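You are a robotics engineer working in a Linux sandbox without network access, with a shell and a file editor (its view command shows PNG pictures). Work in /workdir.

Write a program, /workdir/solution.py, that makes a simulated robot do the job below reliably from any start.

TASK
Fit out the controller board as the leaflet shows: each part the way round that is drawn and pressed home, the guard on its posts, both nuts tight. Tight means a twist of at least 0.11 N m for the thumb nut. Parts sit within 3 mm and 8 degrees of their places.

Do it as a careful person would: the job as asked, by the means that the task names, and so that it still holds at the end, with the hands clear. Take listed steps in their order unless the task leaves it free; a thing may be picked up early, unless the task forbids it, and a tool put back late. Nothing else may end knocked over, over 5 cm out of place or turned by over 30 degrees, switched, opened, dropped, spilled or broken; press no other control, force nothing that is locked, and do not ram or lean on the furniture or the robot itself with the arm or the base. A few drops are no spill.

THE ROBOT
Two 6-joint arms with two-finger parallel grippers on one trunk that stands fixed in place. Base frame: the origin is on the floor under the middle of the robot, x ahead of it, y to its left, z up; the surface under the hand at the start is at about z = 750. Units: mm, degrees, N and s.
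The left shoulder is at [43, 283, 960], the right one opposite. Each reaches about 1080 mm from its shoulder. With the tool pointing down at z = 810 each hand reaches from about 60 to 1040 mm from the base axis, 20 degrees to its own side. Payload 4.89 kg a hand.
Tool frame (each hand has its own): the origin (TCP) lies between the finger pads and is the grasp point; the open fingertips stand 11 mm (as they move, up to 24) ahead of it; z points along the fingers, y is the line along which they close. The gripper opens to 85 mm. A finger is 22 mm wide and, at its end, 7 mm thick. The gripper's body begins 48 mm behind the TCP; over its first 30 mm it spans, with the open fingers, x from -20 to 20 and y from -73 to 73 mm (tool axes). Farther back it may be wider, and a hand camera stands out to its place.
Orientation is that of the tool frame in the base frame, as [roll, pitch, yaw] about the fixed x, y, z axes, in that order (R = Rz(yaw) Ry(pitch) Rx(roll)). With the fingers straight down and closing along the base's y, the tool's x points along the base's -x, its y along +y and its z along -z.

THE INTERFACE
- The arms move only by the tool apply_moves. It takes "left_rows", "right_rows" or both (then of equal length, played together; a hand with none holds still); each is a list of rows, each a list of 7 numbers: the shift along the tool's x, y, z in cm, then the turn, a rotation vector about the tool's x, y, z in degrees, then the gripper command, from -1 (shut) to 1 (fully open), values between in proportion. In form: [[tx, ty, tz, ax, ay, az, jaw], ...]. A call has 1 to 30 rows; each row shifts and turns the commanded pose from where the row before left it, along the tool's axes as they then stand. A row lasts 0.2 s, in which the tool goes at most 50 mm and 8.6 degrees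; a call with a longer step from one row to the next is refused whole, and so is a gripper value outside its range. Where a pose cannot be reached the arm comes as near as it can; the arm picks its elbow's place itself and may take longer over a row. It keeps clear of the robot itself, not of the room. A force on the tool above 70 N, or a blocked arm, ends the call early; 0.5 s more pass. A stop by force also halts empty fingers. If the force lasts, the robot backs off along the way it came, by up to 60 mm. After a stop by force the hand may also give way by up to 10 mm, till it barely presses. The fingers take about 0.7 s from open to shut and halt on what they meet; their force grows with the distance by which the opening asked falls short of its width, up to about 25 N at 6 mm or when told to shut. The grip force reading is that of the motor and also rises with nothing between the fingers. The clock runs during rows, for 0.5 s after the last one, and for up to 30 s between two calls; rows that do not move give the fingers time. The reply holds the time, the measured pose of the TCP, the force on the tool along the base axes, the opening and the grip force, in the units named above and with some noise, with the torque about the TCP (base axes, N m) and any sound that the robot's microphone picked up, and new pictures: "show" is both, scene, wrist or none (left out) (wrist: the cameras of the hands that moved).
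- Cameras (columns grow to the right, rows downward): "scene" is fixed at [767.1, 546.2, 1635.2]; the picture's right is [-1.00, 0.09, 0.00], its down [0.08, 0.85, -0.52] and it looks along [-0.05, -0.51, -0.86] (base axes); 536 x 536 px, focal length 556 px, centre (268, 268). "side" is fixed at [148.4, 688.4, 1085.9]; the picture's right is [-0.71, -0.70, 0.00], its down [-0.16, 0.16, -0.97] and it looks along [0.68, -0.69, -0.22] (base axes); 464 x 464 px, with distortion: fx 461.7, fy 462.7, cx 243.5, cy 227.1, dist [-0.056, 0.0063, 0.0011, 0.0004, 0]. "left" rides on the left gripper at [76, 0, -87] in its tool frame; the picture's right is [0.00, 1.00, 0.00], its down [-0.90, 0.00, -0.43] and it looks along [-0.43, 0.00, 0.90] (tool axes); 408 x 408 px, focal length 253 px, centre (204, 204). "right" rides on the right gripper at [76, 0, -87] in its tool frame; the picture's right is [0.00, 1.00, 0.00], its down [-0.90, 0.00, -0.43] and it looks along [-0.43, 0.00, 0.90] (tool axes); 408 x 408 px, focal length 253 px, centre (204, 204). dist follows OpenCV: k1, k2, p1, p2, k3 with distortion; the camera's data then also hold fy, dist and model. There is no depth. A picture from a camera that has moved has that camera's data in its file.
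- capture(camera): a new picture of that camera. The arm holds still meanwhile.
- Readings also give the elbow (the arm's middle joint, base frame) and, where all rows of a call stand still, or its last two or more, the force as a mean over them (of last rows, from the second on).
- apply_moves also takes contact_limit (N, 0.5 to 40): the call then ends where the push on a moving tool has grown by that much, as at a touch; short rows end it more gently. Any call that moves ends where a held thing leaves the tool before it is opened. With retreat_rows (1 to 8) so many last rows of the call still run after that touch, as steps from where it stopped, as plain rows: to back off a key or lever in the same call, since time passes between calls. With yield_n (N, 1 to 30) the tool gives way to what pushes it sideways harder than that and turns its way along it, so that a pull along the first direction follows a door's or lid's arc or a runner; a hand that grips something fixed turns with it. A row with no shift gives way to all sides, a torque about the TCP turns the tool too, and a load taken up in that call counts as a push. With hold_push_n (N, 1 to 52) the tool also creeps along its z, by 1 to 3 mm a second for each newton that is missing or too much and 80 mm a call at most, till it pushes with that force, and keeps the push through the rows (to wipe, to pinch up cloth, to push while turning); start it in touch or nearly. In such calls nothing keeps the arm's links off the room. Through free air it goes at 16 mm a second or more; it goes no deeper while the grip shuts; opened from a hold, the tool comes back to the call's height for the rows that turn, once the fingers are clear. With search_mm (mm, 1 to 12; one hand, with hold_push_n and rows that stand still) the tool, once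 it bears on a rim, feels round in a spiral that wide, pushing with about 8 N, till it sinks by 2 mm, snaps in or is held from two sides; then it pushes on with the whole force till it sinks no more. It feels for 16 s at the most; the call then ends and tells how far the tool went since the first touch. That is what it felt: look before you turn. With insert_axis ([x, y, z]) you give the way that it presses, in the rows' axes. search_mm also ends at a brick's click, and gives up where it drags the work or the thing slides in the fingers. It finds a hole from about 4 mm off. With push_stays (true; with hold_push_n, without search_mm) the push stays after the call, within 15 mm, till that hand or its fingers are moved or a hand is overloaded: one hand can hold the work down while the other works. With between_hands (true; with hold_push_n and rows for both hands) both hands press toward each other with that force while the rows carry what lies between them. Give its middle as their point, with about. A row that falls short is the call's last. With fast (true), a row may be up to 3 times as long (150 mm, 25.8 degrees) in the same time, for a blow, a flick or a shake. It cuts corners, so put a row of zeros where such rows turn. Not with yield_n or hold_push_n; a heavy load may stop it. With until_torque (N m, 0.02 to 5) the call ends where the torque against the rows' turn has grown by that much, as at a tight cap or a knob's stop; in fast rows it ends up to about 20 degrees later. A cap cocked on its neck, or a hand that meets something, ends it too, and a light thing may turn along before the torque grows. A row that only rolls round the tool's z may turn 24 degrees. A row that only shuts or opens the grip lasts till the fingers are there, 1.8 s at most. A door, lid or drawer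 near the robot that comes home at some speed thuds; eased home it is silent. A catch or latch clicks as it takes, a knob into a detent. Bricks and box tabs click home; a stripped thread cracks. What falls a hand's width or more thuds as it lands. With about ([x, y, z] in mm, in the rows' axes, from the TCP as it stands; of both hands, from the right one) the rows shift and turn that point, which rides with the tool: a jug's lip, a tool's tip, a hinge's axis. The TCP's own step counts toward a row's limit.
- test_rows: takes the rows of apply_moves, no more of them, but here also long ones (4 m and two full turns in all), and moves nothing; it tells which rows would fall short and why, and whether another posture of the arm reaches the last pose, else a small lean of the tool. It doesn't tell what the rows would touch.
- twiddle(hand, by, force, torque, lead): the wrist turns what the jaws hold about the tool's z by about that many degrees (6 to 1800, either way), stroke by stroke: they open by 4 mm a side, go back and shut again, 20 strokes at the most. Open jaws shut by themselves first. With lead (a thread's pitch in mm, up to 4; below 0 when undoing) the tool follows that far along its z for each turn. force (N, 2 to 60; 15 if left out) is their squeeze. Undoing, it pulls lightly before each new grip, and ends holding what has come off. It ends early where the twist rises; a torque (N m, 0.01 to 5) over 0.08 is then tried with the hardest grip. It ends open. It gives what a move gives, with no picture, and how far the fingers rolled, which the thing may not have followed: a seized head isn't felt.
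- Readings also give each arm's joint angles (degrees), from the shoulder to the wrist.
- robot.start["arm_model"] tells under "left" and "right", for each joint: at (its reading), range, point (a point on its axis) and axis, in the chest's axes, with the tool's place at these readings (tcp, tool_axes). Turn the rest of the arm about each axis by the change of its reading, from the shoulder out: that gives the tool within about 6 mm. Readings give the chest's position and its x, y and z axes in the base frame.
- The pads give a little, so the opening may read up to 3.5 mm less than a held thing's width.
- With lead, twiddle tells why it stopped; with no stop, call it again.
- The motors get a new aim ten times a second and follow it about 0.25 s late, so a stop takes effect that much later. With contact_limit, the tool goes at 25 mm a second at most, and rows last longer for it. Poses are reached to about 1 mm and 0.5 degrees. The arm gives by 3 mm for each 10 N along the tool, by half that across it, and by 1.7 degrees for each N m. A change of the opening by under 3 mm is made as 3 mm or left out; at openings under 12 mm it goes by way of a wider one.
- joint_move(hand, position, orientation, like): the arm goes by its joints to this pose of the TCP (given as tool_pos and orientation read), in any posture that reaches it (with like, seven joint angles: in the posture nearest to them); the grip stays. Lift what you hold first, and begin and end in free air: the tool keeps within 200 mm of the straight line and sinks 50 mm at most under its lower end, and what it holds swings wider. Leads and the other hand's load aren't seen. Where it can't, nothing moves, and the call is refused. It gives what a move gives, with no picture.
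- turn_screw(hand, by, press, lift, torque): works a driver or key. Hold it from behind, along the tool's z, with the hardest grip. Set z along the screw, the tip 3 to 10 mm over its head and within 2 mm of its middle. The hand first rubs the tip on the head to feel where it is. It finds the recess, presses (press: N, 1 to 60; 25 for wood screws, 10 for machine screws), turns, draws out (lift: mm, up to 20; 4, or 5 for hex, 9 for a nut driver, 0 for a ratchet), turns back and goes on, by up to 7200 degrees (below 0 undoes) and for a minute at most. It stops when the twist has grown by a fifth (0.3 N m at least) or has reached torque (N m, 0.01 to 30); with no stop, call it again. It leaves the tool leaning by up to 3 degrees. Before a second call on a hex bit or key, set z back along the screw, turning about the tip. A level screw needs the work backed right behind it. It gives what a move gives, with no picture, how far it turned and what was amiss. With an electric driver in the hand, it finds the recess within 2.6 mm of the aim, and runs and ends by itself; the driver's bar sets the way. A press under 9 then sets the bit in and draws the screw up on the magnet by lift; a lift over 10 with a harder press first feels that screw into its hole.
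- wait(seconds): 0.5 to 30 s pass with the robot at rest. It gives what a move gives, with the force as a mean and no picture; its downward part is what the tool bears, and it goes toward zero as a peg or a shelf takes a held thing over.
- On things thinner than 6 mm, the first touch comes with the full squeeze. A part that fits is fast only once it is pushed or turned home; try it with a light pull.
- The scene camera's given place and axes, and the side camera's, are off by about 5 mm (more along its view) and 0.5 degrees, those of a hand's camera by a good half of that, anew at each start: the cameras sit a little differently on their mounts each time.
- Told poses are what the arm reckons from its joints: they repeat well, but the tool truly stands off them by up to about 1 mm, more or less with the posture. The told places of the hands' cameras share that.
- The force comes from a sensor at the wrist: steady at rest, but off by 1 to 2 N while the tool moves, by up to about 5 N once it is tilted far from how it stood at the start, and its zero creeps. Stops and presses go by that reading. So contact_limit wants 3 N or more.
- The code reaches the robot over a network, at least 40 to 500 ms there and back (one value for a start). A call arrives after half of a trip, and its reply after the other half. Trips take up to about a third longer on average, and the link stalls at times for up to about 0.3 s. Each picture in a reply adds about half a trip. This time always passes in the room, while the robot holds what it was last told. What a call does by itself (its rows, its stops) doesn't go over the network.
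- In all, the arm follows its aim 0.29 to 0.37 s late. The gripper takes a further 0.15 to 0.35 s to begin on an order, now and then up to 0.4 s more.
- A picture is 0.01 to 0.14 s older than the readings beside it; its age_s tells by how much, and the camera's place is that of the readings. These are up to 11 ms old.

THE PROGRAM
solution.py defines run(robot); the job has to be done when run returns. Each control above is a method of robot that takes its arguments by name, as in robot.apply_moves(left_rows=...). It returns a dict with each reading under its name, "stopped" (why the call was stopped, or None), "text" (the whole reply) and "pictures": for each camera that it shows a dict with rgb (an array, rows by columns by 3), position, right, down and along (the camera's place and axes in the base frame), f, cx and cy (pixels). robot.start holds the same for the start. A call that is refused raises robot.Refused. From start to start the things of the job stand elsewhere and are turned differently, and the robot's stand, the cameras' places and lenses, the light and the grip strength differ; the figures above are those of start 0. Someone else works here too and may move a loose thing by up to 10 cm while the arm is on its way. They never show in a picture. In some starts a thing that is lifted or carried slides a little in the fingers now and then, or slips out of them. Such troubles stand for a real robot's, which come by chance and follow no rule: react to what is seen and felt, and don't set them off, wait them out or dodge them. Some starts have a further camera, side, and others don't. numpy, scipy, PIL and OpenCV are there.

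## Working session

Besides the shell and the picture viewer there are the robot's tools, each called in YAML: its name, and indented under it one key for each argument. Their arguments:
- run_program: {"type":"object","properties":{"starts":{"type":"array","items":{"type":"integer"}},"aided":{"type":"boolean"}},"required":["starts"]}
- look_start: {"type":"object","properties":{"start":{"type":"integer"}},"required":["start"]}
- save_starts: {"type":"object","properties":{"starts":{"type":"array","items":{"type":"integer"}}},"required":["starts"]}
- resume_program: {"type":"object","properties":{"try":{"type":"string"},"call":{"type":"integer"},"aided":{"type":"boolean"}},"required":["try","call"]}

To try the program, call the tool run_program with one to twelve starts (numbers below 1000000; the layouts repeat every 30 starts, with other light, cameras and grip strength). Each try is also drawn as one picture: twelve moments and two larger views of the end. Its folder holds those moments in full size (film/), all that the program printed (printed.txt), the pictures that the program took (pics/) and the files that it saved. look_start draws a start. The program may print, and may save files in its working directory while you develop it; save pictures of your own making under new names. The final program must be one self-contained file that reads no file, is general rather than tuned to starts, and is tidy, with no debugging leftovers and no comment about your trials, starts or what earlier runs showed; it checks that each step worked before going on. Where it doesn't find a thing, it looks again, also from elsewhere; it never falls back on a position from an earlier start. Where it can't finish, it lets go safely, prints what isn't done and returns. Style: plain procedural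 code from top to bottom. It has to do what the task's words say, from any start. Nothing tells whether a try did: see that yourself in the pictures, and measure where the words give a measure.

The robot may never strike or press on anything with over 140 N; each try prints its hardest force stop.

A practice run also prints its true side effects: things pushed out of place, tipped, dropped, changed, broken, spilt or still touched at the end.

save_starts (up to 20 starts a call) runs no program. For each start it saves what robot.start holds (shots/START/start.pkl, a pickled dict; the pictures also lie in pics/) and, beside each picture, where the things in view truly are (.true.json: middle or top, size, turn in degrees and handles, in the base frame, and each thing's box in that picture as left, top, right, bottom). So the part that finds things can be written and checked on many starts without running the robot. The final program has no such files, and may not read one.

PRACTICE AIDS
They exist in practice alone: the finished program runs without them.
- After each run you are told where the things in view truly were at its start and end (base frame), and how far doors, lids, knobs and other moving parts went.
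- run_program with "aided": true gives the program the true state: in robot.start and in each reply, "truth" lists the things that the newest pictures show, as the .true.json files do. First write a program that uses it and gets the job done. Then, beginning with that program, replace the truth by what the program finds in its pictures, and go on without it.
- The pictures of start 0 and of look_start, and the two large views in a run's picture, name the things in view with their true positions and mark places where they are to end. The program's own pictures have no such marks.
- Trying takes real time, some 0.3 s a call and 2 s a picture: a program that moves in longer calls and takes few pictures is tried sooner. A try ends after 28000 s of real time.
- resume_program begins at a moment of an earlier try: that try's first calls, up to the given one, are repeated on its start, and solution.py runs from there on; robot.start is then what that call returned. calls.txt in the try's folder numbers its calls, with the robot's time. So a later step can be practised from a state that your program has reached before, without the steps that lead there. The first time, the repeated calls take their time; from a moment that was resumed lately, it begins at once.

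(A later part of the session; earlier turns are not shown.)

```bash
cd /workdir/dev; cat p3_vision.py
```

```text
MATERIALS = list(SWATCHES)
M = {name: i for i, name in enumerate(MATERIALS)}
CELLS, CELL_LOW, CELL_STEP = (72, 72, 20), np.array([-2.6, -2.6, 2.63]), np.array([0.0722, 0.0722, 0.15])


def hues(rgb):
    """Colours as two log ratios (red over green, yellow over blue) and log brightness."""
    return np.log(np.asarray(rgb, np.float32) + 14) @ np.float32([[1, 0.577, 1 / 3], [-1, 0.577, 1 / 3], [0, -1.155, 1 / 3]])


def colour_cells(rgb):
    h = hues(rgb)
    h[..., :2] = np.arcsinh(h[..., :2] / 0.35)
    return np.ravel_multi_index(((h - CELL_LOW) / CELL_STEP).astype(int).reshape(-1, 3).T, CELLS, mode="clip").astype(np.int32)


def colour_table():
    """For each colour cell and material: how likely that material looks like this. Light changes saturation more than hue."""
    cells = ((np.indices(CELLS).reshape(3, -1).T + 0.5) * CELL_STEP + CELL_LOW).astype(np.float32)
    cells[:, :2] = 0.35 * np.sinh(cells[:, :2])
    table = np.zeros((len(cells), len(MATERIALS)), np.float32)
    for m, name in enumerate(MATERIALS):
        swatches = hues([list(bytes.fromhex(s)) for s in SWATCHES[name].split()])
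        for s in swatches:
            strength = np.hypot(s[0], s[1])
            spread = np.array([0.032 + 0.14 * strength, 0.032 + 0.016 * strength, 0.22]) * (3, 4, 1.5) ** np.full(3, name == "other")
            off = (cells - s) @ (spin(EZ * np.arctan2(s[1], s[0])) / spread).astype(np.float32)
            table[:, m] += (1 + np.einsum("ij,ij->i", off, off) / 4) ** -3.5 / spread.prod() / len(swatches)
    return table + 0.004 * table.mean(1, keepdims=True) + 1e-3


def solid(items, spacing=1.5):
    """A model made of boxes (x0, x1, y0, y1, z0, z1, material) and upright cylinders (the same, then "round")."""
    spans = np.array([item[:6] for item in items], float).reshape(-1, 3, 2)
    shape = SimpleNamespace(lo=spans.min(2), hi=spans.max(2), material=np.array([M[item[6]] for item in items]),
                            round=np.array([len(item) > 7 for item in items]), spans=spans.reshape(-1, 6))
    shape.middle = (shape.lo.min(0) + shape.hi.max(0)) / 2
    shape.corners = np.stack([np.where(c, shape.hi, shape.lo) for c in np.ndindex(2, 2, 2)], 1)
    points, tangents, owners = [], [], []
    for k, (lo, hi) in enumerate(zip(shape.lo, shape.hi)):
        if shape.round[k]:
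            r = (hi[0] - lo[0]) / 2
            a = np.linspace(0, 2 * np.pi, max(8, int(2 * np.pi * r / spacing)), endpoint=False)
            ring = np.column_stack([np.cos(a), np.sin(a), 0 * a])
            for z in (lo[2], hi[2]):
                points.append(ring * r + [*(lo[:2] + hi[:2]) / 2, z])
                tangents.append(np.cross(EZ, ring))
        else:
            for a in range(3):
                count = min(int((hi[a] - lo[a]) / spacing), 40)
                for u in (lo, hi):
                    for v in (lo, hi):
                        p = np.empty((count, 3))
                        p[:, a] = lo[a] + (np.arange(count) + 1) / (count + 1) * (hi[a] - lo[a])
                        p[:, a - 1], p[:, a - 2] = u[a - 1], v[a - 2]
                        points.append(p)
                        tangents.append(np.tile(np.eye(3)[a], (count, 1)))
        owners += [k] * (sum(map(len, points)) - len(owners))
    points, tangents, owners = np.vstack(points), np.vstack(tangents), np.array(owners)
    shape.hull = np.vstack([points[shape.round[owners]], *shape.corners[~shape.round]])
    shape.radius = np.linalg.norm(shape.hull - shape.middle, axis=1).max()
    crisp = ~np.isin(shape.material[owners], [M["pins"], M["table"], M["pad"]])
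    shape.points, shape.tangents, shape.owners = points[crisp], tangents[crisp], owners[crisp]
    return shape


def pierce(shape, which, o, d):
    """Depth, box and face of the first hit on the chosen boxes, for rays from o along d in the model's frame."""
    step = (1 / np.where(np.abs(d) < 1e-9, 1e-9, d)).T.astype(np.float32)[:, None, :]
    a = (shape.lo[which] - o).T.astype(np.float32)[:, :, None] * step
    b = (shape.hi[which] - o).T.astype(np.float32)[:, :, None] * step
    enter, leave = np.minimum(a, b), np.maximum(a, b)
    for i in np.nonzero(shape.round[which])[0]:
        lo, hi = shape.lo[which[i]], shape.hi[which[i]]
        c, r = ((lo + hi) / 2 - o)[:2], (hi[0] - lo[0]) / 2
        flat = (d[:, :2] ** 2).sum(1) + 1e-12
        mid = d[:, :2] @ c / flat
        half = mid**2 - (c @ c - r * r) / flat
        half = np.where(half > 0, np.sqrt(np.abs(half)), -1)
        enter[:2, i], leave[:2, i] = mid - half, mid + half
    t = enter.max(0)
    t[(t > leave.min(0)) | (t < 0)] = np.inf
    first, each = t.argmin(0), np.arange(len(d))
    return t[first, each], which[first], enter[:, first, each].argmax(0)


def cast(shape, T, origin, rays):
    """Depth, material and face of the first hit of each ray on a model that stands at T (inf, -1, -1: none)."""
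    depth, which, face = pierce(shape, np.arange(len(shape.lo)), (origin - T[:3, 3]) @ T[:3, :3], rays @ T[:3, :3])
    hit = np.isfinite(depth)
    return depth, np.where(hit, shape.material[which], -1), np.where(hit, face, -1)


def fingers(width):
    t, w = tip(width), width / 2
    items = []
    for s in (1, -1):
        items += [(-11.7, 11.7, s * (w - 0.6), s * (w + 7.5), t - 38, t + 0.6, "pad"), (-9, 9, s * (w + 6), s * (w + 14), t - 42, t - 5, "pad"),
                  (-20, 20, s * (w - 2), s * (w + 33), t - 75, t - 37, "pad")]
    return solid(items + [(-20, 20, -76, 76, -100, -48, "pad")], 50)


def make_view(picture, camera):
    rgb = np.asarray(picture["rgb"])
    view = SimpleNamespace(rgb=rgb, f=picture["f"], size=rgb.shape[0], camera=camera)
    image = cv2.GaussianBlur(rgb.astype(np.float32), (0, 0), 0.6)
    level = cv2.GaussianBlur(image.max(2), (0, 0), 3)[:, :, None] + 25
    view.gx, view.gy = cv2.Scharr(image, -1, 1, 0) / 32 / level, cv2.Scharr(image, -1, 0, 1) / 32 / level
    view.colour = colour_cells(image)
    rough = cv2.GaussianBlur(np.sqrt((view.gx**2 + view.gy**2).sum(2)), (0, 0), 1.2)
    view.rough = np.clip((rough - 2 * np.median(rough) - 0.012) / 0.03, 0, 1).ravel()
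    view.depth, view.material = np.full(view.size**2, 1e4, np.float32), np.full(view.size**2, M["other"], np.int8)
    return view


def project(view, points):
    p = (points - view.camera[:3, 3]) @ view.camera[:3, :3]
    return p[..., :2] / np.maximum(p[..., 2:], 1) * view.f + (view.size - 1) / 2


def depth_of(view, points):
    return (points - view.camera[:3, 3]) @ view.camera[:3, 2]


def rays_of(view, pixels):
    flat = (pixels - (view.size - 1) / 2) / view.f
    return np.column_stack([flat, np.ones(len(flat))]) @ view.camera[:3, :3].T


def cell_of(view, pixels):
    """Indices into a flattened picture; what lies outside falls on its border."""
    p = np.clip(np.rint(pixels), 0, view.size - 1).astype(np.int32)
    return p[..., 1] * view.size + p[..., 0]


def paint(view, scene):
    """A copy of the view that also expects these things (model and pose) in its picture."""
    view = SimpleNamespace(**vars(view))
    depth, material = view.depth.reshape(view.size, -1).copy(), view.material.reshape(view.size, -1).copy()
    for shape, T in scene:
        corners, o = carry(T, shape.corners), carry(inv(T), view.camera[:3, 3])
        uv, ahead = project(view, corners), depth_of(view, corners)
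        for k in np.nonzero(ahead.max(1) > 1)[0]:
            (u0, v0), (u1, v1) = np.clip([uv[k].min(0), uv[k].max(0) + 2], 0, view.size).astype(int)
            if u0 < u1 and v0 < v1:
                grid = np.mgrid[v0:v1, u0:u1].reshape(2, -1)[::-1].T
                t = pierce(shape, np.array([k]), o, rays_of(view, grid) @ T[:3, :3])[0].reshape(v1 - v0, u1 - u0)
                material[v0:v1, u0:u1][t < depth[v0:v1, u0:u1]] = shape.material[k]
                np.minimum(t, depth[v0:v1, u0:u1], out=depth[v0:v1, u0:u1])
    depth[[0, -1]] = depth[:, [0, -1]] = 0
    view.depth, view.material = depth.ravel(), material.ravel()
    row, likely = view.colour * len(MATERIALS), S.likely.ravel()
    usual = np.max([likely[row + np.roll(view.material, d)] for d in (0, 2, -2, 2 * view.size, -2 * view.size)], 0)
    smooth = sum(cv2.erode((material == M[name]).astype(np.uint8), np.ones((9, 9))) for name in ("mat", "table")).ravel()
    view.usual = np.log(usual * (1 - 0.85 * smooth * view.rough) + 0.07 * S.likeliest[view.colour])
    return view


def evidence(view, cells, material, depth):
    """How much better these pixels fit the given materials than what was expected there (0 where that would be hidden)."""
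    gain = S.log_likely[view.colour[cells], material] - view.usual[cells]
    return gain * (view.depth[cells] > depth - 1.5)


def surface(view, shape, T, pitch):
    """Points of the model that the camera sees, one for each pitch x pitch mm, with their materials."""
    eye, middle = view.camera[:3, 3], carry(T, shape.middle)
    frame = axes(middle - eye, view.camera[:3, 0] + 0.4 * view.camera[:3, 1])
    flat = (carry(T, shape.hull) - eye) @ frame
    flat = flat[:, :2] / np.maximum(flat[:, 2:], 5) * np.linalg.norm(middle - eye) / pitch
    lo, hi = np.floor(flat.min(0)), np.ceil(flat.max(0))
    grid = np.mgrid[lo[0]:hi[0] + 1, lo[1]:hi[1] + 1].reshape(2, -1).T * pitch
    rays = middle - eye + grid @ frame[:, :2].T
    depth, material, _ = cast(shape, T, eye, rays)
    hit = material >= 0
    return eye + rays[hit] * depth[hit, None], material[hit]


def match(views, shape, T, shifts=np.zeros((1, 3)), pitch=1.0):
    """The colour evidence (mm2, mean over the views) for the model at T, for each of the shifts."""
    total, middle = np.zeros(len(shifts)), carry(T, shape.middle)
    for view in views:
        points, material = surface(view, shape, T, pitch)
        moved = project(view, middle + shifts) - project(view, middle)
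        depth = depth_of(view, points) + (shifts @ view.camera[:3, 2])[:, None]
        total += evidence(view, cell_of(view, project(view, points) + moved[:, None]), material, depth).sum(1)
    return total * pitch**2 / len(views)


def outline(view, shape, T):
    """The model's edges that show in a picture: points and tangents in its frame, and the materials on their two sides."""
    eye = view.camera[:3, 3]
    o = carry(inv(T), eye)
    points, tangents, owners = [shape.points], [shape.tangents], [shape.owners]
    for k in np.nonzero(shape.round)[0]:
        lo, hi = shape.lo[k], shape.hi[k]
        c, r = (lo + hi) / 2 * (1, 1, 0), (hi[0] - lo[0]) / 2
        away = o * (1, 1, 0) - c
        if np.linalg.norm(away) > 1.2 * r:
            z = np.arange(lo[2] + 1, hi[2] - 0.5, 1.5)[:, None] * EZ
            for s in (1, -1):
                points.append(c + r * spin(EZ * s * np.arccos(r / np.linalg.norm(away))) @ unit(away) + z)
                tangents.append(np.tile(EZ, (len(z), 1)))
                owners.append(np.full(len(z), k))
    points, tangents, owners = np.vstack(points), np.vstack(tangents), np.concatenate(owners)
    world = carry(T, points)
    uv, depth = project(view, world), depth_of(view, world)
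    along = project(view, carry(T, points + tangents)) - uv
    length = np.linalg.norm(along, axis=1)
    keep = np.nonzero((depth > 25) & (uv.min(1) > 3) & (uv.max(1) < view.size - 4) & (length * depth > 0.3 * view.f)
                      & (view.depth[cell_of(view, uv)] > depth - 1.5))[0]
    normal = along[keep] @ [[0, 1], [-1, 0]] / length[keep, None]
    three = np.vstack([uv[keep] - normal, uv[keep] + normal, uv[keep]])
    hit, material, face = (a.reshape(3, -1).T for a in cast(shape, T, eye, rays_of(view, three)))
    sides = np.where(material < 0, view.material[cell_of(view, three)].reshape(3, -1).T, material)[:, :2]
    good = (hit[:, 2] > depth[keep] - 0.3) & ((material[:, 0] != material[:, 1]) | (face[:, 0] != face[:, 1])) & (sides != M["pad"]).all(1)
    keep = keep[good]
    return SimpleNamespace(points=points[keep], tangents=tangents[keep], owners=owners[keep], sides=sides[good], own=material[good, :2] >= 0)


def profiles(view, shape, T, reach):
    """For each edge point that shows: how its offset (px) changes as the model shifts and turns, the picture's contrast
    along a line across the edge, and how well each spot on that line would do as this edge."""
    C, edges = view.camera, outline(view, shape, T)
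    world = carry(T, edges.points)
    if not len(world):
        return world, world, np.zeros((0, 2 * reach + 5)), np.zeros((0, 2 * reach + 1))
    uv = project(view, world)
    along = project(view, carry(T, edges.points + edges.tangents)) - uv
    normal = along @ [[0, 1], [-1, 0]] / np.linalg.norm(along, axis=1, keepdims=True)
    grid = (uv[:, None] + np.arange(-reach - 2, reach + 3)[None, :, None] * normal[:, None]).astype(np.float32)
    gx, gy = cv2.remap(view.gx, grid, None, cv2.INTER_LINEAR), cv2.remap(view.gy, grid, None, cv2.INTER_LINEAR)
    nx, ny = normal.T.astype(np.float32)[:, :, None, None]
    across = np.sqrt(((gx * nx + gy * ny) ** 2).sum(2))
    sharp = np.maximum(across - 0.7 * np.sqrt(((gy * nx - gx * ny) ** 2).sum(2)) - 0.008, 0)[:, 2:-2]
    peak = (across[:, 2:-2] >= across[:, 1:-3]) & (across[:, 2:-2] > across[:, 3:-1])
    colour = view.colour[cell_of(view, grid)]
    fits = [np.maximum(S.plausible[c, edges.sides[:, i, None]], 0.5 * ~edges.own[:, i, None]) for i, c in enumerate((colour[:, :-4], colour[:, 4:]))]
    local = carry(inv(C), world)
    slope = np.column_stack([normal, -(normal * local[:, :2]).sum(1) / local[:, 2]]) * view.f / local[:, 2:]
    return world, slope @ C[:3, :3].T, across, peak * sharp / (sharp + 0.04) * fits[0] * fits[1]


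def seek(view, shape, T, reach):
    """For each edge point: its place, how its offset changes with the place, the offset to the picture's edge, a weight."""
    whole = int(np.ceil(reach))
    points, slope, across, worth = profiles(view, shape, T, whole)
    best = (worth * np.exp(-0.5 * (np.arange(-whole, whole + 1) / reach * 1.5) ** 2)).argmax(1)
    each = np.arange(len(points))
    a, b, c = (across[each, best + k] for k in (1, 2, 3))
    offset = best - whole + np.clip(0.5 * (a - c) / np.minimum(a - 2 * b + c, -1e-6), -0.5, 0.5)
    return points, slope, offset, worth[each, best] / (1 + (offset / reach * 2.5) ** 2) ** 2


def vote(views, shape, T, shifts, reach=14):
    """T moved by that one of the shifts which lays the most of the model's edges on edges in the pictures."""
    total = -0.01 * np.linalg.norm(shifts, axis=1)
    for view in views:
        points, slope, _, worth = profiles(view, shape, T, reach)
        worth = np.pad(worth, ((0, 0), (2, 2)))
        worth = np.maximum(worth, 0.55 * (np.roll(worth, 1, 1) + np.roll(worth, -1, 1)))
        total += np.take_along_axis(worth, np.clip(np.rint(slope @ shifts.T).astype(int) + reach + 2, 0, 2 * reach + 4), 1).sum(0)
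    return shifted(T, shifts[total.argmax()])


def nudged(T, centre, step):
    """T moved by step[:3] and turned about centre by step[3:] (base axes)."""
    R = spin(step[3:])
    return pose(centre + step[:3] - R @ centre, R) @ T


def stiffness(R, shifts, turns):
    """What holds a fit to its start, from how far (mm, degrees) it may stray along and about these axes."""
    both = np.kron(np.eye(2), R)
    return both @ np.diag(np.r_[shifts, np.radians(turns)] ** -2.0) @ both.T


def refine(views, shape, T, reaches=(6, 5, 4, 3, 2.5, 2, 1.5), stiff=np.diag([0.02] * 3 + [3.0] * 3)):
    """Fits the model's edges to the pictures; stiff holds it to where it began. Gives the pose and the share of edges met."""
    start, share = T, 0.0
    for reach in reaches:
        centre = carry(T, shape.middle)
        away = np.r_[centre - carry(start, shape.middle), rotvec(T[:3, :3] @ start[:3, :3].T)]
        A, b, weights = stiff.copy(), -stiff @ away, []
        for view in views:
            points, slope, offset, weight = seek(view, shape, T, reach)
            J = np.hstack([slope, np.cross(points - centre, slope)])
            A, b = A + J.T @ (J * weight[:, None]), b + J.T @ (weight * offset)
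            weights.append(weight)
        T = nudged(T, centre, np.linalg.solve(A + np.diag([0.3] * 3 + [40] * 3), b))
        share = np.concatenate(weights).sum() / (sum(map(len, weights)) + 10)
    return T, share


def lattice(reach, step, directions=np.eye(3)[:2]):
    ticks = np.arange(-reach, reach + step / 2, step)
    return np.stack(np.meshgrid(*[ticks] * len(directions)), -1).reshape(-1, len(directions)) @ directions


def calibrate(hand, views, K):
    """Fits the seat of a hand's camera and the kit's place together, from several pictures of the board."""
    A, b = np.diag([0.002, 0.002, 0.05, 0.03, 0.03, 0.03]), np.zeros(6)
    for view in views:
        C = view.camera[:3, :3]
        across = axes(K[:3, 3] - view.camera[:3, 3], C[:, 0])[:, :2].T
        shifts = lattice(36, 3, across)
        J = np.hstack([across, -across @ C])
        A, b = A + J.T @ J, b + J.T @ across @ shifts[match([view], S.board, K, shifts, 3.5).argmax()]
    step = np.linalg.solve(A, b)
    K, S.mount[hand] = shifted(K, step[:3]), S.mount[hand] @ pose(step[3:])
    stiff = np.diag([0.001, 0.001, 0.001, 3e7, 3e7, 10, 0.1, 0.1, 0.1, 3e4, 3e4, 3e4])
    for reach in (10, 9, 8, 7, 6, 5, 4, 4, 3, 3, 2, 2, 1.5):
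        off = inv(S.told_mount) @ S.mount[hand]
        A, b = stiff.copy(), -stiff @ np.r_[0, 0, 0, rotvec(K[:3, :3])[:2], 0, off[:3, 3], rotvec(off[:3, :3])]
        shares = []
        for view in views:
            C = view.camera = view.tool @ S.mount[hand]
            points, slope, offset, weight = seek(view, S.kit, K, reach)
            J = np.hstack([slope, np.cross(points - K[:3, 3], slope), -slope @ C[:3, :3], -np.cross(points - C[:3, 3], slope) @ C[:3, :3]])
            A, b = A + J.T @ (J * weight[:, None]), b + J.T @ (weight * offset)
            shares.append(weight.sum() / (len(weight) + 10))
        step = np.linalg.solve(A, b) * (1.5 if reach > 2 else 1)
        K, S.mount[hand] = nudged(K, K[:3, 3], step[:6]), S.mount[hand] @ pose(step[6:9], spin(step[9:]))
    return K, np.array(shares)


def find_kit(view):
    """The kit's rough pose from an overview: where the green board lies on its mat. None if it does not show."""
    x, y = np.mgrid[300:1200:4, -600:700:4]
    cells = cell_of(view, project(view, np.stack([x, y, 0 * x + MAT_HEIGHT + 6], -1)))
    best = (60, None)
    for yaw in range(-45, 46, 3):
        local = np.moveaxis(np.mgrid[-360:361:4, -360:361:4], 0, -1) @ turn(EZ, yaw)[:2, :2]
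        board = (np.abs(local) < (65, 110)).all(2)
        mat = (np.abs(local + (20, 0)) < (100, 323)).all(2) & ~board
        score = sum(cv2.filter2D(np.maximum(evidence(view, cells, M[name], 2), -1).astype(np.float32), -1, mask * np.float32(worth),
                                 borderType=cv2.BORDER_CONSTANT) for name, mask, worth in (("pcb", board, 0.1), ("mat", mat, 0.04)))
        i = score.argmax()
        if score.flat[i] > best[0]:
            best = (score.flat[i], pose([x.flat[i], y.flat[i], MAT_HEIGHT], turn(EZ, yaw)))
    return best[1]


def shows(view, points):
    """Whether these places are in the picture and clear of the fingers."""
    cells = cell_of(view, project(view, points))
    return (view.depth[cells] > 0) & (view.material[cells] != M["pad"])


def resting_turns(kind):
    """The ways that a part can lie on a flat surface."""
    if kind in ROUND:
        return [axes(EZ, EX), axes(-EZ, EX)] + [turn(EZ, yaw) @ turn(EY, tilt) for tilt in (30, 90) for yaw in range(0, 360, 30)]
    if kind == "guard":
        return [turn(EZ, yaw) for yaw in range(0, 180, 6)]
    ups = [up for up in UPS[kind] if kind not in SYMMETRIC or up[0] + up[1] >= 0]
    return [turn(EZ, yaw) @ axes(up, (0.6, 0.7, 0.5)).T for up in ups for yaw in range(0, 360, 20)]


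def levelled(kind, T):
    """The pose turned about the part's middle so that it rests on its nearest face."""
    up = min((T[:3, :3] @ unit(up) for up in UPS[kind]), key=lambda up: angle(up, EZ))
    return nudged(T, carry(T, S.shape[kind].middle), np.r_[0, 0, 0, unit(np.cross(up, EZ) + 1e-12) * np.radians(angle(up, EZ))])


def ground(places):
    """The height of the kit under these places."""
    top = np.mean(places, 0) + 5000 * EZ
    rays = places - top
    return top[2] + np.minimum(cast(S.kit, S.K, top, rays)[0], 1.01) * rays[:, 2]


def climb(views, shape, T):
    """Turns and shifts the model by ever smaller steps for as long as its colours fit better."""
    best = -np.inf
    for swing, step in ((14, 2.0), (7, 1.0)):
        shifts = lattice(step, step, np.eye(3))
        for _ in range(4):
            tries = [nudged(T, carry(T, shape.middle), np.r_[0, 0, 0, axis * np.radians(swing)]) for axis in (0 * EX, EX, -EX, EY, -EY, EZ, -EZ)]
            scores = np.array([match(views, shape, U, shifts, shape.radius / 10) for U in tries])
            i, j = np.unravel_index(scores.argmax(), scores.shape)
            if scores[i, j] <= best:
                break
            best, T = scores[i, j], shifted(tries[i], shifts[j])
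        best = -np.inf
    return T


def rate(views, kind, T, share):
    """A fit: colours and edges together, about 1 for a part that is really there."""
    colour = match(views, S.shape[kind], T)[0] / USUAL_EVIDENCE[kind]
    return SimpleNamespace(kind=kind, T=T, share=share, colour=colour, score=np.sqrt(max(colour + 0.1, 0.001) * share / 0.4))


def polish(views, kind, T):
    """Fits a part freely from near T."""
    shape = S.shape[kind]
    T = refine(views, shape, T, (6, 5, 4))[0]
    return rate(views, kind, *refine(views, shape, vote(views, shape, T, lattice(3, 0.75, np.eye(3))), (3, 2.5, 2, 1.5)))


def best_starts(views, kind, poses, shifts, count):
    """Those of the poses, each at its best shift, whose colours fit best and that differ from each other."""
    shape, tries, chosen = S.shape[kind], [], []
    for T in poses:
        scores = match(views[:3], shape, T, shifts, shape.radius / 8)
        tries.append((scores.max(), shifted(T, shifts[scores.argmax()])))
    for _, T in sorted(tries, key=lambda entry: -entry[0]):
        if len(chosen) < count and all(apart(kind, T, U) > 35 for U in chosen):
            chosen.append(T)
    return [climb(views[:3], shape, T) for T in chosen]


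def search(views, kind, place, reach=9, guesses=()):
    """The best fit of a part that lies about at this place. In doubt it is taken to rest on a face, and to be upright."""
    shape = S.shape[kind]
    floor = ground(place + lattice(8, 8))
    low = max(floor.min(), S.K[2, 3]) + 8 * (kind == "guard")
    shifts = np.vstack([lattice(reach, 3) + z * EZ for z in np.arange(-3, max(6, min(floor.max() - low, 12)), 4)])
    poses = [pose([*(place - R @ shape.middle)[:2], low - (shape.hull @ R[2]).min()], R) for R in resting_turns(kind)]
    fits = [polish(views, kind, T) for T in [*guesses, *best_starts(views, kind, poses, shifts, 5)]]
    T = max(fits, key=lambda fit: fit.score).T
    if kind not in SYMMETRIC:
        fits.append(polish(views, kind, nudged(T, carry(T, shape.middle), np.r_[0, 0, 0, T[:3, 0 if kind in ROUND else 2] * np.pi])))
    best = max(fits, key=lambda fit: fit.score * (1 + 0.04 * fit.T[2, 2] * (kind in ROUND)))
    flat = rate(views, kind, *refine(views, shape, levelled(kind, best.T), (3, 2.5, 2, 1.5), stiffness(np.eye(3), (7, 7, 7), (0.03, 0.03, 30))))
    return flat if flat.score > 0.95 * best.score else best


def apart(kind, T, U):
    """The angle between two poses of a part, leaving out turns that make no difference to it."""
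    if kind in ROUND:
        return angle(T[:3, 2], U[:3, 2])
    return min(np.degrees(np.linalg.norm(rotvec(T[:3, :3].T @ U[:3, :3] @ turn(EZ, a)))) for a in (0, 180)[:1 + (kind in SYMMETRIC)])


def nearest_views(views, place):
    seen = [view for view in views if shows(view, place + lattice(8, 8)).mean() > 0.7]
    return sorted(seen, key=lambda view: np.linalg.norm(view.camera[:3, 3] - place))[:4]


def likely_places(views, kind, count):
    """Places where the colours of this kind of part gather and nothing known explains them."""
    x, y = np.mgrid[AREA[0]:AREA[1]:2, AREA[2]:AREA[3]:2]
    plane = carry(S.K, np.stack([x, y, 8.0 + 8 * (kind == "guard") + 13 * ((np.abs(x) < 65) & (np.abs(y) < 110))], -1))
    mixed = S.log_likely[:, S.shape[kind].material[0]]
    total, count_seen = np.zeros(x.shape, np.float32), np.full(x.shape, 0.3, np.float32)
    for view in views:
        cells, seen = cell_of(view, project(view, plane)), shows(view, plane)
        total += seen * np.maximum(mixed[view.colour[cells]] - view.usual[cells], 0)
        count_seen += seen
    heat = cv2.GaussianBlur(total / count_seen, (0, 0), S.shape[kind].radius / (3.5 if kind == "guard" else 5))
    places = []
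    while len(places) < count and heat.max() > 0.03:
        i = heat.argmax()
        places.append(plane.reshape(-1, 3)[i])
        heat[np.hypot(x - x.flat[i], y - y.flat[i]) < S.shape[kind].radius * 1.1] = -9
    return places


def detect(views, wanted):
    """Finds the wanted parts (a list of kinds) in these views, the surest first."""
    wanted, found = list(wanted), []
    for bar, extra, kinds in ((0.5, 0, ["guard"]), (0.7, 0, PARTS), (0.55, 1, PARTS), (0.35, 3, PARTS)):
        fits = []
        for kind in [kind for kind in kinds if kind in wanted]:
            for place in likely_places(views, kind, wanted.count(kind) + extra):
                near = nearest_views(views, place)
                if near:
                    fits.append(search(near, kind, place, 15 if kind == "guard" else 9))
        fresh = []
        for fit in sorted(fits, key=lambda fit: -fit.score):
            if fit.score > bar and fit.kind in wanted and not any(overlap(fit, other) for other in found + fresh):
                wanted.remove(fit.kind)
                fresh.append(fit)
        found += fresh
        if not wanted:
            break
        views = [paint(view, [(S.shape[fit.kind], fit.T) for fit in fresh]) for view in views]
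    return found


def boxes_of(part):
    return blocks(S.shape[part.kind].spans, part.T)


def middle_of(part):
    return carry(part.T, S.shape[part.kind].middle)


def overlap(a, b):
    return gaps(boxes_of(a), boxes_of(b)).min() < (-6 if a.kind in ROUND or b.kind in ROUND else -2.5)


def prepare():
    S.likely = colour_table()
    S.likeliest = S.likely.max(1)
    S.log_likely = np.log(S.likely + 0.04 * S.likeliest[:, None])
    S.plausible = 0.15 + 0.85 * S.likely / (S.likely + 0.015 * S.likeliest[:, None])
    S.shape = {kind: solid(items) for kind, items in PARTS.items()}
    S.board, S.bench, S.kit = solid(BOARD, 2), solid(BENCH, 4), solid(BENCH + BOARD, 3)
    S.leaflet = solid([(0, 200, -280, 170, -10, 330, "pad")], 200)
```

```bash
cd /workdir/dev; cat p4_motion.py; cat p5_find.py
```

```text
class Setback(Exception):
    """A step did not work out."""


def tool(hand):
    return read_pose(S.last, hand)


def opening(hand):
    return S.last[hand + "_width"]


def move(hand, path=(), jaw=None, still=1, show=None, **options):
    """Takes a hand through these poses and lets it settle. Gives the reason of a stop, if there was one."""
    if jaw is not None:
        S.jaw[hand] = float(np.clip(jaw, 0, 85))
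    T, rows = tool(hand), []
    for U in path:
        step, T = inv(T) @ U, U
        rows.append([*step[:3, 3] / 10, *np.degrees(rotvec(step[:3, :3]))])
    rows = [[*map(float, row), S.jaw[hand] / 42.5 - 1] for row in rows + [[0] * 6] * still]
    for i in range(0, len(rows), 30):
        if show and i + 30 >= len(rows):
            options["show"] = show
        S.last = S.robot.apply_moves(**{hand + "_rows": rows[i:i + 30]}, **options)
        heard(hand)
        if S.last["stopped"]:
            break
    return S.last["stopped"]


def slide(hand, goal, step=10, **options):
    return move(hand, line(hand, tool(hand), goal, step, 6), **options)


def creep(hand, goal, limit):
    """Goes straight to the goal by ever shorter steps. Says whether it met that much force on the way."""
    start, left = tool(hand), [0.0]
    distance = np.linalg.norm(goal[:3, 3] - start[:3, 3])
    while left[-1] < distance:
        left.append(left[-1] + np.clip(left[-1] / 6, 1.1, 4))
    path = [shifted(goal, (start - goal)[:3, 3] * rest / left[-1]) for rest in left[-2::-1]]
    return bool(move(hand, path, contact_limit=limit))


def home_in(hand, goal, point):
    """Meets a near pose closely, as judged at this point of the tool. The arm ignores tiny steps, so each try comes from further up."""
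    for _ in range(3):
        above = shifted(goal, 2.5 * EZ)
        move(hand, line(hand, tool(hand), above, 5, 3) + [above, goal])
        if np.linalg.norm((carry(tool(hand), point) - carry(goal, point))[:2]) < 0.4:
            return


def backed(T, distance):
    return shifted(T, -distance * T[:3, 2])


def lying(leave_out=None):
    return [part for part in S.parts if not any(part is other for other in (leave_out, *S.held.values()))]


def hand_boxes(hand, T):
    """The hand at T with what it holds, as boxes."""
    own = blocks(hand_spans(max(opening(hand), S.jaw[hand]), min(opening(hand), 85 if S.held[hand] else S.jaw[hand])), T)
    part = S.held[hand]
    return own if part is None else np.vstack([own, blocks(S.shape[part.kind].spans, T @ part.in_hand)])


def room(leave_out=None):
    """All that stands on the table, as boxes: the kit, the leaflet, the things behind it and the parts."""
    boxes = [blocks(S.kit.spans, S.K), blocks(S.leaflet.spans, S.K @ LEAFLET), blocks([(125, 400, -700, 700, -4, 60)], S.K)]
    return np.vstack(boxes + [boxes_of(part) for part in lying(leave_out)])


def around(hand):
    """All that this hand has to keep clear of."""
    return np.vstack([room(), hand_boxes(OTHER[hand], tool(OTHER[hand]))])


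def clearance(hand, path, obstacles):
    """How near the hand comes to the obstacles along these poses (below 0 also where the arm cannot reach)."""
    if not all(reachable(hand, T, 6, 176) for T in path):
        return -99
    return gaps(spread(hand_boxes(hand, np.eye(4)), np.array(path)).reshape(-1, 15), obstacles, 13).min()


def route(hand, A, B, obstacles):
    """A free way from A to B: straight if it can be, else up, across and down. None if there is none."""
    tight = [min(6, clearance(hand, [T], obstacles) - 1) for T in (A, B)]
    for height in (None, 70, 100, 140, 190):
        for lean in (0, 1, 2)[:1 if height is None else 3]:
            rises = [0 if height is None else max(0, S.K[2, 3] + height - T[2, 3]) for T in (A, B)]
            a, b = [shifted(T, rise * (EZ, EZ - 0.6 * EX, -T[:3, 2])[lean]) for T, rise in zip((A, B), rises)]
            legs = [(A, a, tight[0]), (a, b, min(tight) if height is None else 12), (b, B, tight[1])]
            legs = [leg for leg in legs if not np.allclose(leg[0], leg[1])]
            if all(clearance(hand, line(hand, T, U, 10, 5), obstacles) > margin > -3 for T, U, margin in legs):
                return [V for T, U, margin in legs for V in line(hand, T, U, 45 if margin > 5 else 20) + [U]][:-1]
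    return None


def travel(hand, goal, jaw=None, show=None):
    """Brings a hand to the goal through free air."""
    if jaw is not None:
        S.jaw[hand] = float(jaw)
    obstacles = around(hand)
    path = route(hand, tool(hand), goal, obstacles)
    for via in (backed(goal, 60), backed(tool(hand), 60), pose([S.K[0, 3] - 150, S.K[1, 3] + SIDE[hand] * 150, 930], DOWN), rest_pose(hand)):
        if path is None:
            legs = route(hand, tool(hand), via, obstacles), route(hand, via, goal, obstacles)
            path = None if None in legs else legs[0] + [via] + legs[1]
    if path is None:
        raise Setback(f"the {hand} hand finds no free way")
    stop = move(hand, path, show=show)
    if stop:
        raise Setback(f"the {hand} hand was stopped: {stop}")
    if np.linalg.norm(tool(hand)[:3, 3] - goal[:3, 3]) > 6:
        raise Setback(f"the {hand} hand fell short")


def rest_pose(hand):
    return pose([S.K[0, 3] - 190, SIDE[hand] * 400 + S.K[1, 3] / 2, 950], DOWN)


def rest(hand):
    if np.linalg.norm(tool(hand)[:3, 3] - rest_pose(hand)[:3, 3]) > 10:
        travel(hand, rest_pose(hand))


def snap(hand):
    """The hand camera's present view, with the fingers and the other hand masked."""
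    if hand not in S.last["pictures"]:
        S.last = {**S.last, **S.robot.capture(camera=hand)}
    view = make_view(S.last["pictures"][hand], tool(hand) @ S.mount[hand])
    view.tool = tool(hand)
    return paint(view, [(fingers(opening(h)), tool(h)) for h in HANDS])


def viewpoint(hand, goal, pivot):
    """The goal pose, leaned back about the pivot and raised as far as reach and room demand, with a cost for that."""
    obstacles = around(hand)
    across = np.cross(pivot - (60, SIDE[hand] * 420, 0), EZ)
    for rise, lean in sorted(((r, a) for r in range(0, 61, 12) for a in range(0, 41, 5)), key=sum):
        T = shifted(nudged(goal, pivot, np.r_[0, 0, 0, unit(across) * np.radians(lean)]), rise * EZ)
        if reachable(hand, T, 22) and clearance(hand, [T], obstacles) > 10:
            return rise + lean, T
    return 150, None


def look(hand, poses):
    """Views from these poses, as far as the hand gets there."""
    views = []
    for T in poses:
        if T is not None:
            travel(hand, T, show="wrist")
            views.append(snap(hand))
    return views


def camera_over(hand, place, yaw, offset):
    """The upright tool pose, turned by yaw on the kit, that puts the camera at this offset from a place."""
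    R = S.K[:3, :3] @ turn(EZ, yaw)
    return pose(place + R @ offset - R @ DOWN @ S.mount[hand][:3, 3], R @ DOWN)


def with_kit(view, parts=()):
    return paint(view, [(S.kit, S.K), (S.leaflet, S.K @ LEAFLET)] + [(S.shape[part.kind], part.T) for part in parts])
def camera_pose(picture):
    return pose(picture["position"], np.column_stack([picture[name] for name in ("right", "down", "along")]))


def start(robot):
    S.robot, S.last, S.parts, S.K = robot, robot.start, [], None
    S.jaw, S.held = dict.fromkeys(HANDS, 85.0), dict.fromkeys(HANDS)
    S.told_mount = inv(tool("left")) @ camera_pose(S.last["pictures"]["left"])
    S.mount = dict.fromkeys(HANDS, S.told_mount)
    prepare()


def locate_kit():
    """Finds the kit in the overview, or from above with a hand's camera."""
    picture = S.last["pictures"]["scene"]
    S.K = find_kit(paint(make_view(picture, camera_pose(picture)), []))
    for hand in HANDS:
        if S.K is None:
            slide(hand, pose([680, SIDE[hand] * 120, 1100], DOWN), 45, show="wrist")
            S.K = find_kit(snap(hand))
            slide(hand, pose([550, SIDE[hand] * 400, 1050], DOWN), 45)
    if S.K is None:
        raise Setback("the board was not found")


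def calibrate_hand(hand):
    """Looks at the board from all round, to learn how this hand's camera sits and just where the kit is."""
    rest(OTHER[hand])
    for height in (95, 120, 145):
        poses = []
        for yaw, x, y, tilt in ((140, 0, 40, 0), (75, 0, 20, 0), (20, 0, 0, 25), (0, -30, 0, 0), (-75, 0, -20, 0), (-140, 0, -40, 0)):
            place = carry(S.K, [x, y, 0])
            poses.append(viewpoint(hand, pose(place + height * EZ, S.K[:3, :3] @ turn(EZ, yaw) @ turn(EY, -tilt) @ DOWN), place)[1])
        S.K, shares = calibrate(hand, look(hand, poses), S.K)
        note("calibrated", hand, S.K[:3, 3], (inv(S.told_mount) @ S.mount[hand])[:3, 3], shares)
        if np.median(shares) > 0.2:
            return
        S.mount[hand] = S.told_mount
    raise Setback(f"the {hand} camera does not make out the board")


def follow_kit(views, place, shape):
    """Brings the pose of the kit, and of all that lies on it, into line with what these views show round a place."""
    held = [(S.shape[part.kind], tool(hand) @ part.in_hand) for hand, part in S.held.items() if part]
    views = [paint(with_kit(view, lying()), held) for view in views]
    for reach in (4, 12):
        K = vote(views, shape, S.K, lattice(reach, 0.8), 3 * reach + 2)
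        K, share = refine(views, shape, K, (3, 2.5, 2, 1.5), stiffness(np.eye(3), (3, 3, 0.5), (0.02, 0.02, 0.1)))
        if share > 0.24:
            break
    local, level = carry(inv(S.K), place), turn(EZ, np.degrees(rotvec(K[:3, :3])[2]))
    note("kit", carry(K, local) - place, np.degrees(rotvec(K[:3, :3] @ S.K[:3, :3].T)), round(share, 2))
    if share > 0.24:
        K = pose(carry(K, local) - level @ local, level)
        for part in lying():
            part.T = K @ inv(S.K) @ part.T
        S.K = K
    return share > 0.24


def survey(thorough):
    """Flies over the kit and finds all parts that are not yet fitted. A thorough survey goes further out, and lower."""
    S.tag = "survey"
    views = []
    for hand in HANDS:
        rest(OTHER[hand])
        move(hand, jaw=85)
        rows = range(-440, 481, 57) if thorough else range(-340, 381, 80)
        places = [carry(S.K, [(-90, 30)[i % 2] if thorough else -35, y, 0]) for i, y in enumerate(rows)]
        places = [place for place in places if (place[1] > 20) == (hand == "left")][::SIDE[hand]]
        offset = [-30, 0, 165 if thorough else 200]
        views += look(hand, [viewpoint(hand, camera_over(hand, place, -90 * SIDE[hand], offset), place)[1] for place in places])
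    S.parts = [part for part in S.parts if part.fitted]
    follow_kit(sorted(views, key=lambda view: np.linalg.norm((view.camera - S.K)[:3, 3]))[:3], S.K[:3, 3], S.kit)
    wanted = list(ORDER)
    for part in S.parts:
        wanted.remove(part.kind)
    for part in detect([with_kit(view, S.parts) for view in views], wanted):
        part.fitted, part.tries = False, 0
        S.parts.append(part)
    note("surveyed", [(part.kind, middle_of(part).round().tolist(), round(float(part.score), 2)) for part in S.parts if not part.fitted])
    save_state("state" if len(wanted) == len(ORDER) else "later")


def inspect(part):
    """Measures from close by how a loose part lies, and its neighbours with it."""
    S.tag = "inspect " + part.kind
    place, options = middle_of(part), []
    hand = "left" if place[1] > 20 else "right"
    rest(OTHER[hand])
    S.jaw[hand] = 85
    for yaw, cost in ((-90 * SIDE[hand], 0), (0, 5), (90 * SIDE[hand], 10), (150, 15), (-150, 15)):
        if not options or min(option[0] for option in options) > cost + 15:
            spots = [viewpoint(hand, camera_over(hand, place, yaw, offset), place) for offset in ((-10, 50, 122), (-10, -50, 122), (-85, 0, 122))]
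            options.append((cost + sum(spot[0] for spot in spots), [spot[1] for spot in spots]))
    views = look(hand, min(options, key=lambda option: option[0])[1])
    if len(views) < 2:
        raise Setback(f"the {part.kind} cannot be seen from close by")
    follow_kit(views, place, S.kit)
    for other in lying(part):
        if not other.fitted and np.linalg.norm(middle_of(other) - place) < 60 + S.shape[other.kind].radius:
            fit = polish([with_kit(view, lying(other)) for view in views], other.kind, other.T)
            if fit.score > 0.55:
                other.T = fit.T
    views = [with_kit(view, lying(part)) for view in views]
    fit = search(views, part.kind, middle_of(part), guesses=[part.T])
    note("inspect", part.kind, hand, middle_of(fit), "moved", middle_of(fit) - middle_of(part), round(apart(part.kind, fit.T, part.T), 1), "tilt", round(angle(fit.T[:3, 2], EZ), 1), "score", round(fit.score, 2), round(fit.share, 2), truth_near(middle_of(fit)))
    remember(views, fit)
    if fit.score < 0.45:
        forget(part)
        raise Setback(f"the {part.kind} is not where it was")
    part.T = fit.T


def forget(part):
    S.parts = [other for other in S.parts if other is not part]


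def glance(view, part, T, shifts, give):
    """The part's fit in one view, near T: across the line of sight it is free, along it and in its turns it gives but little."""
    shape = S.shape[part.kind]
    sight = axes(carry(T, shape.middle) - view.camera[:3, 3], view.tool[:3, 1])
    view = with_kit(view, lying(part))
    U = vote([view], shape, T, shifts @ sight.T)
    fit = rate([view], part.kind, *refine([view], shape, U, (3, 2.5, 2, 1.5), stiffness(sight, (2, 2, 0.1), (give, 0.2, 0.2))))
    fit.off = np.linalg.norm(middle_of(fit) - carry(T, shape.middle))
    note("glance", part.kind, (middle_of(fit) - carry(T, shape.middle)) @ view.tool[:3, :3], round(apart(part.kind, fit.T, T), 1), "score", round(fit.score, 2), round(fit.share, 2))
    remember([view], fit)
    return fit
```

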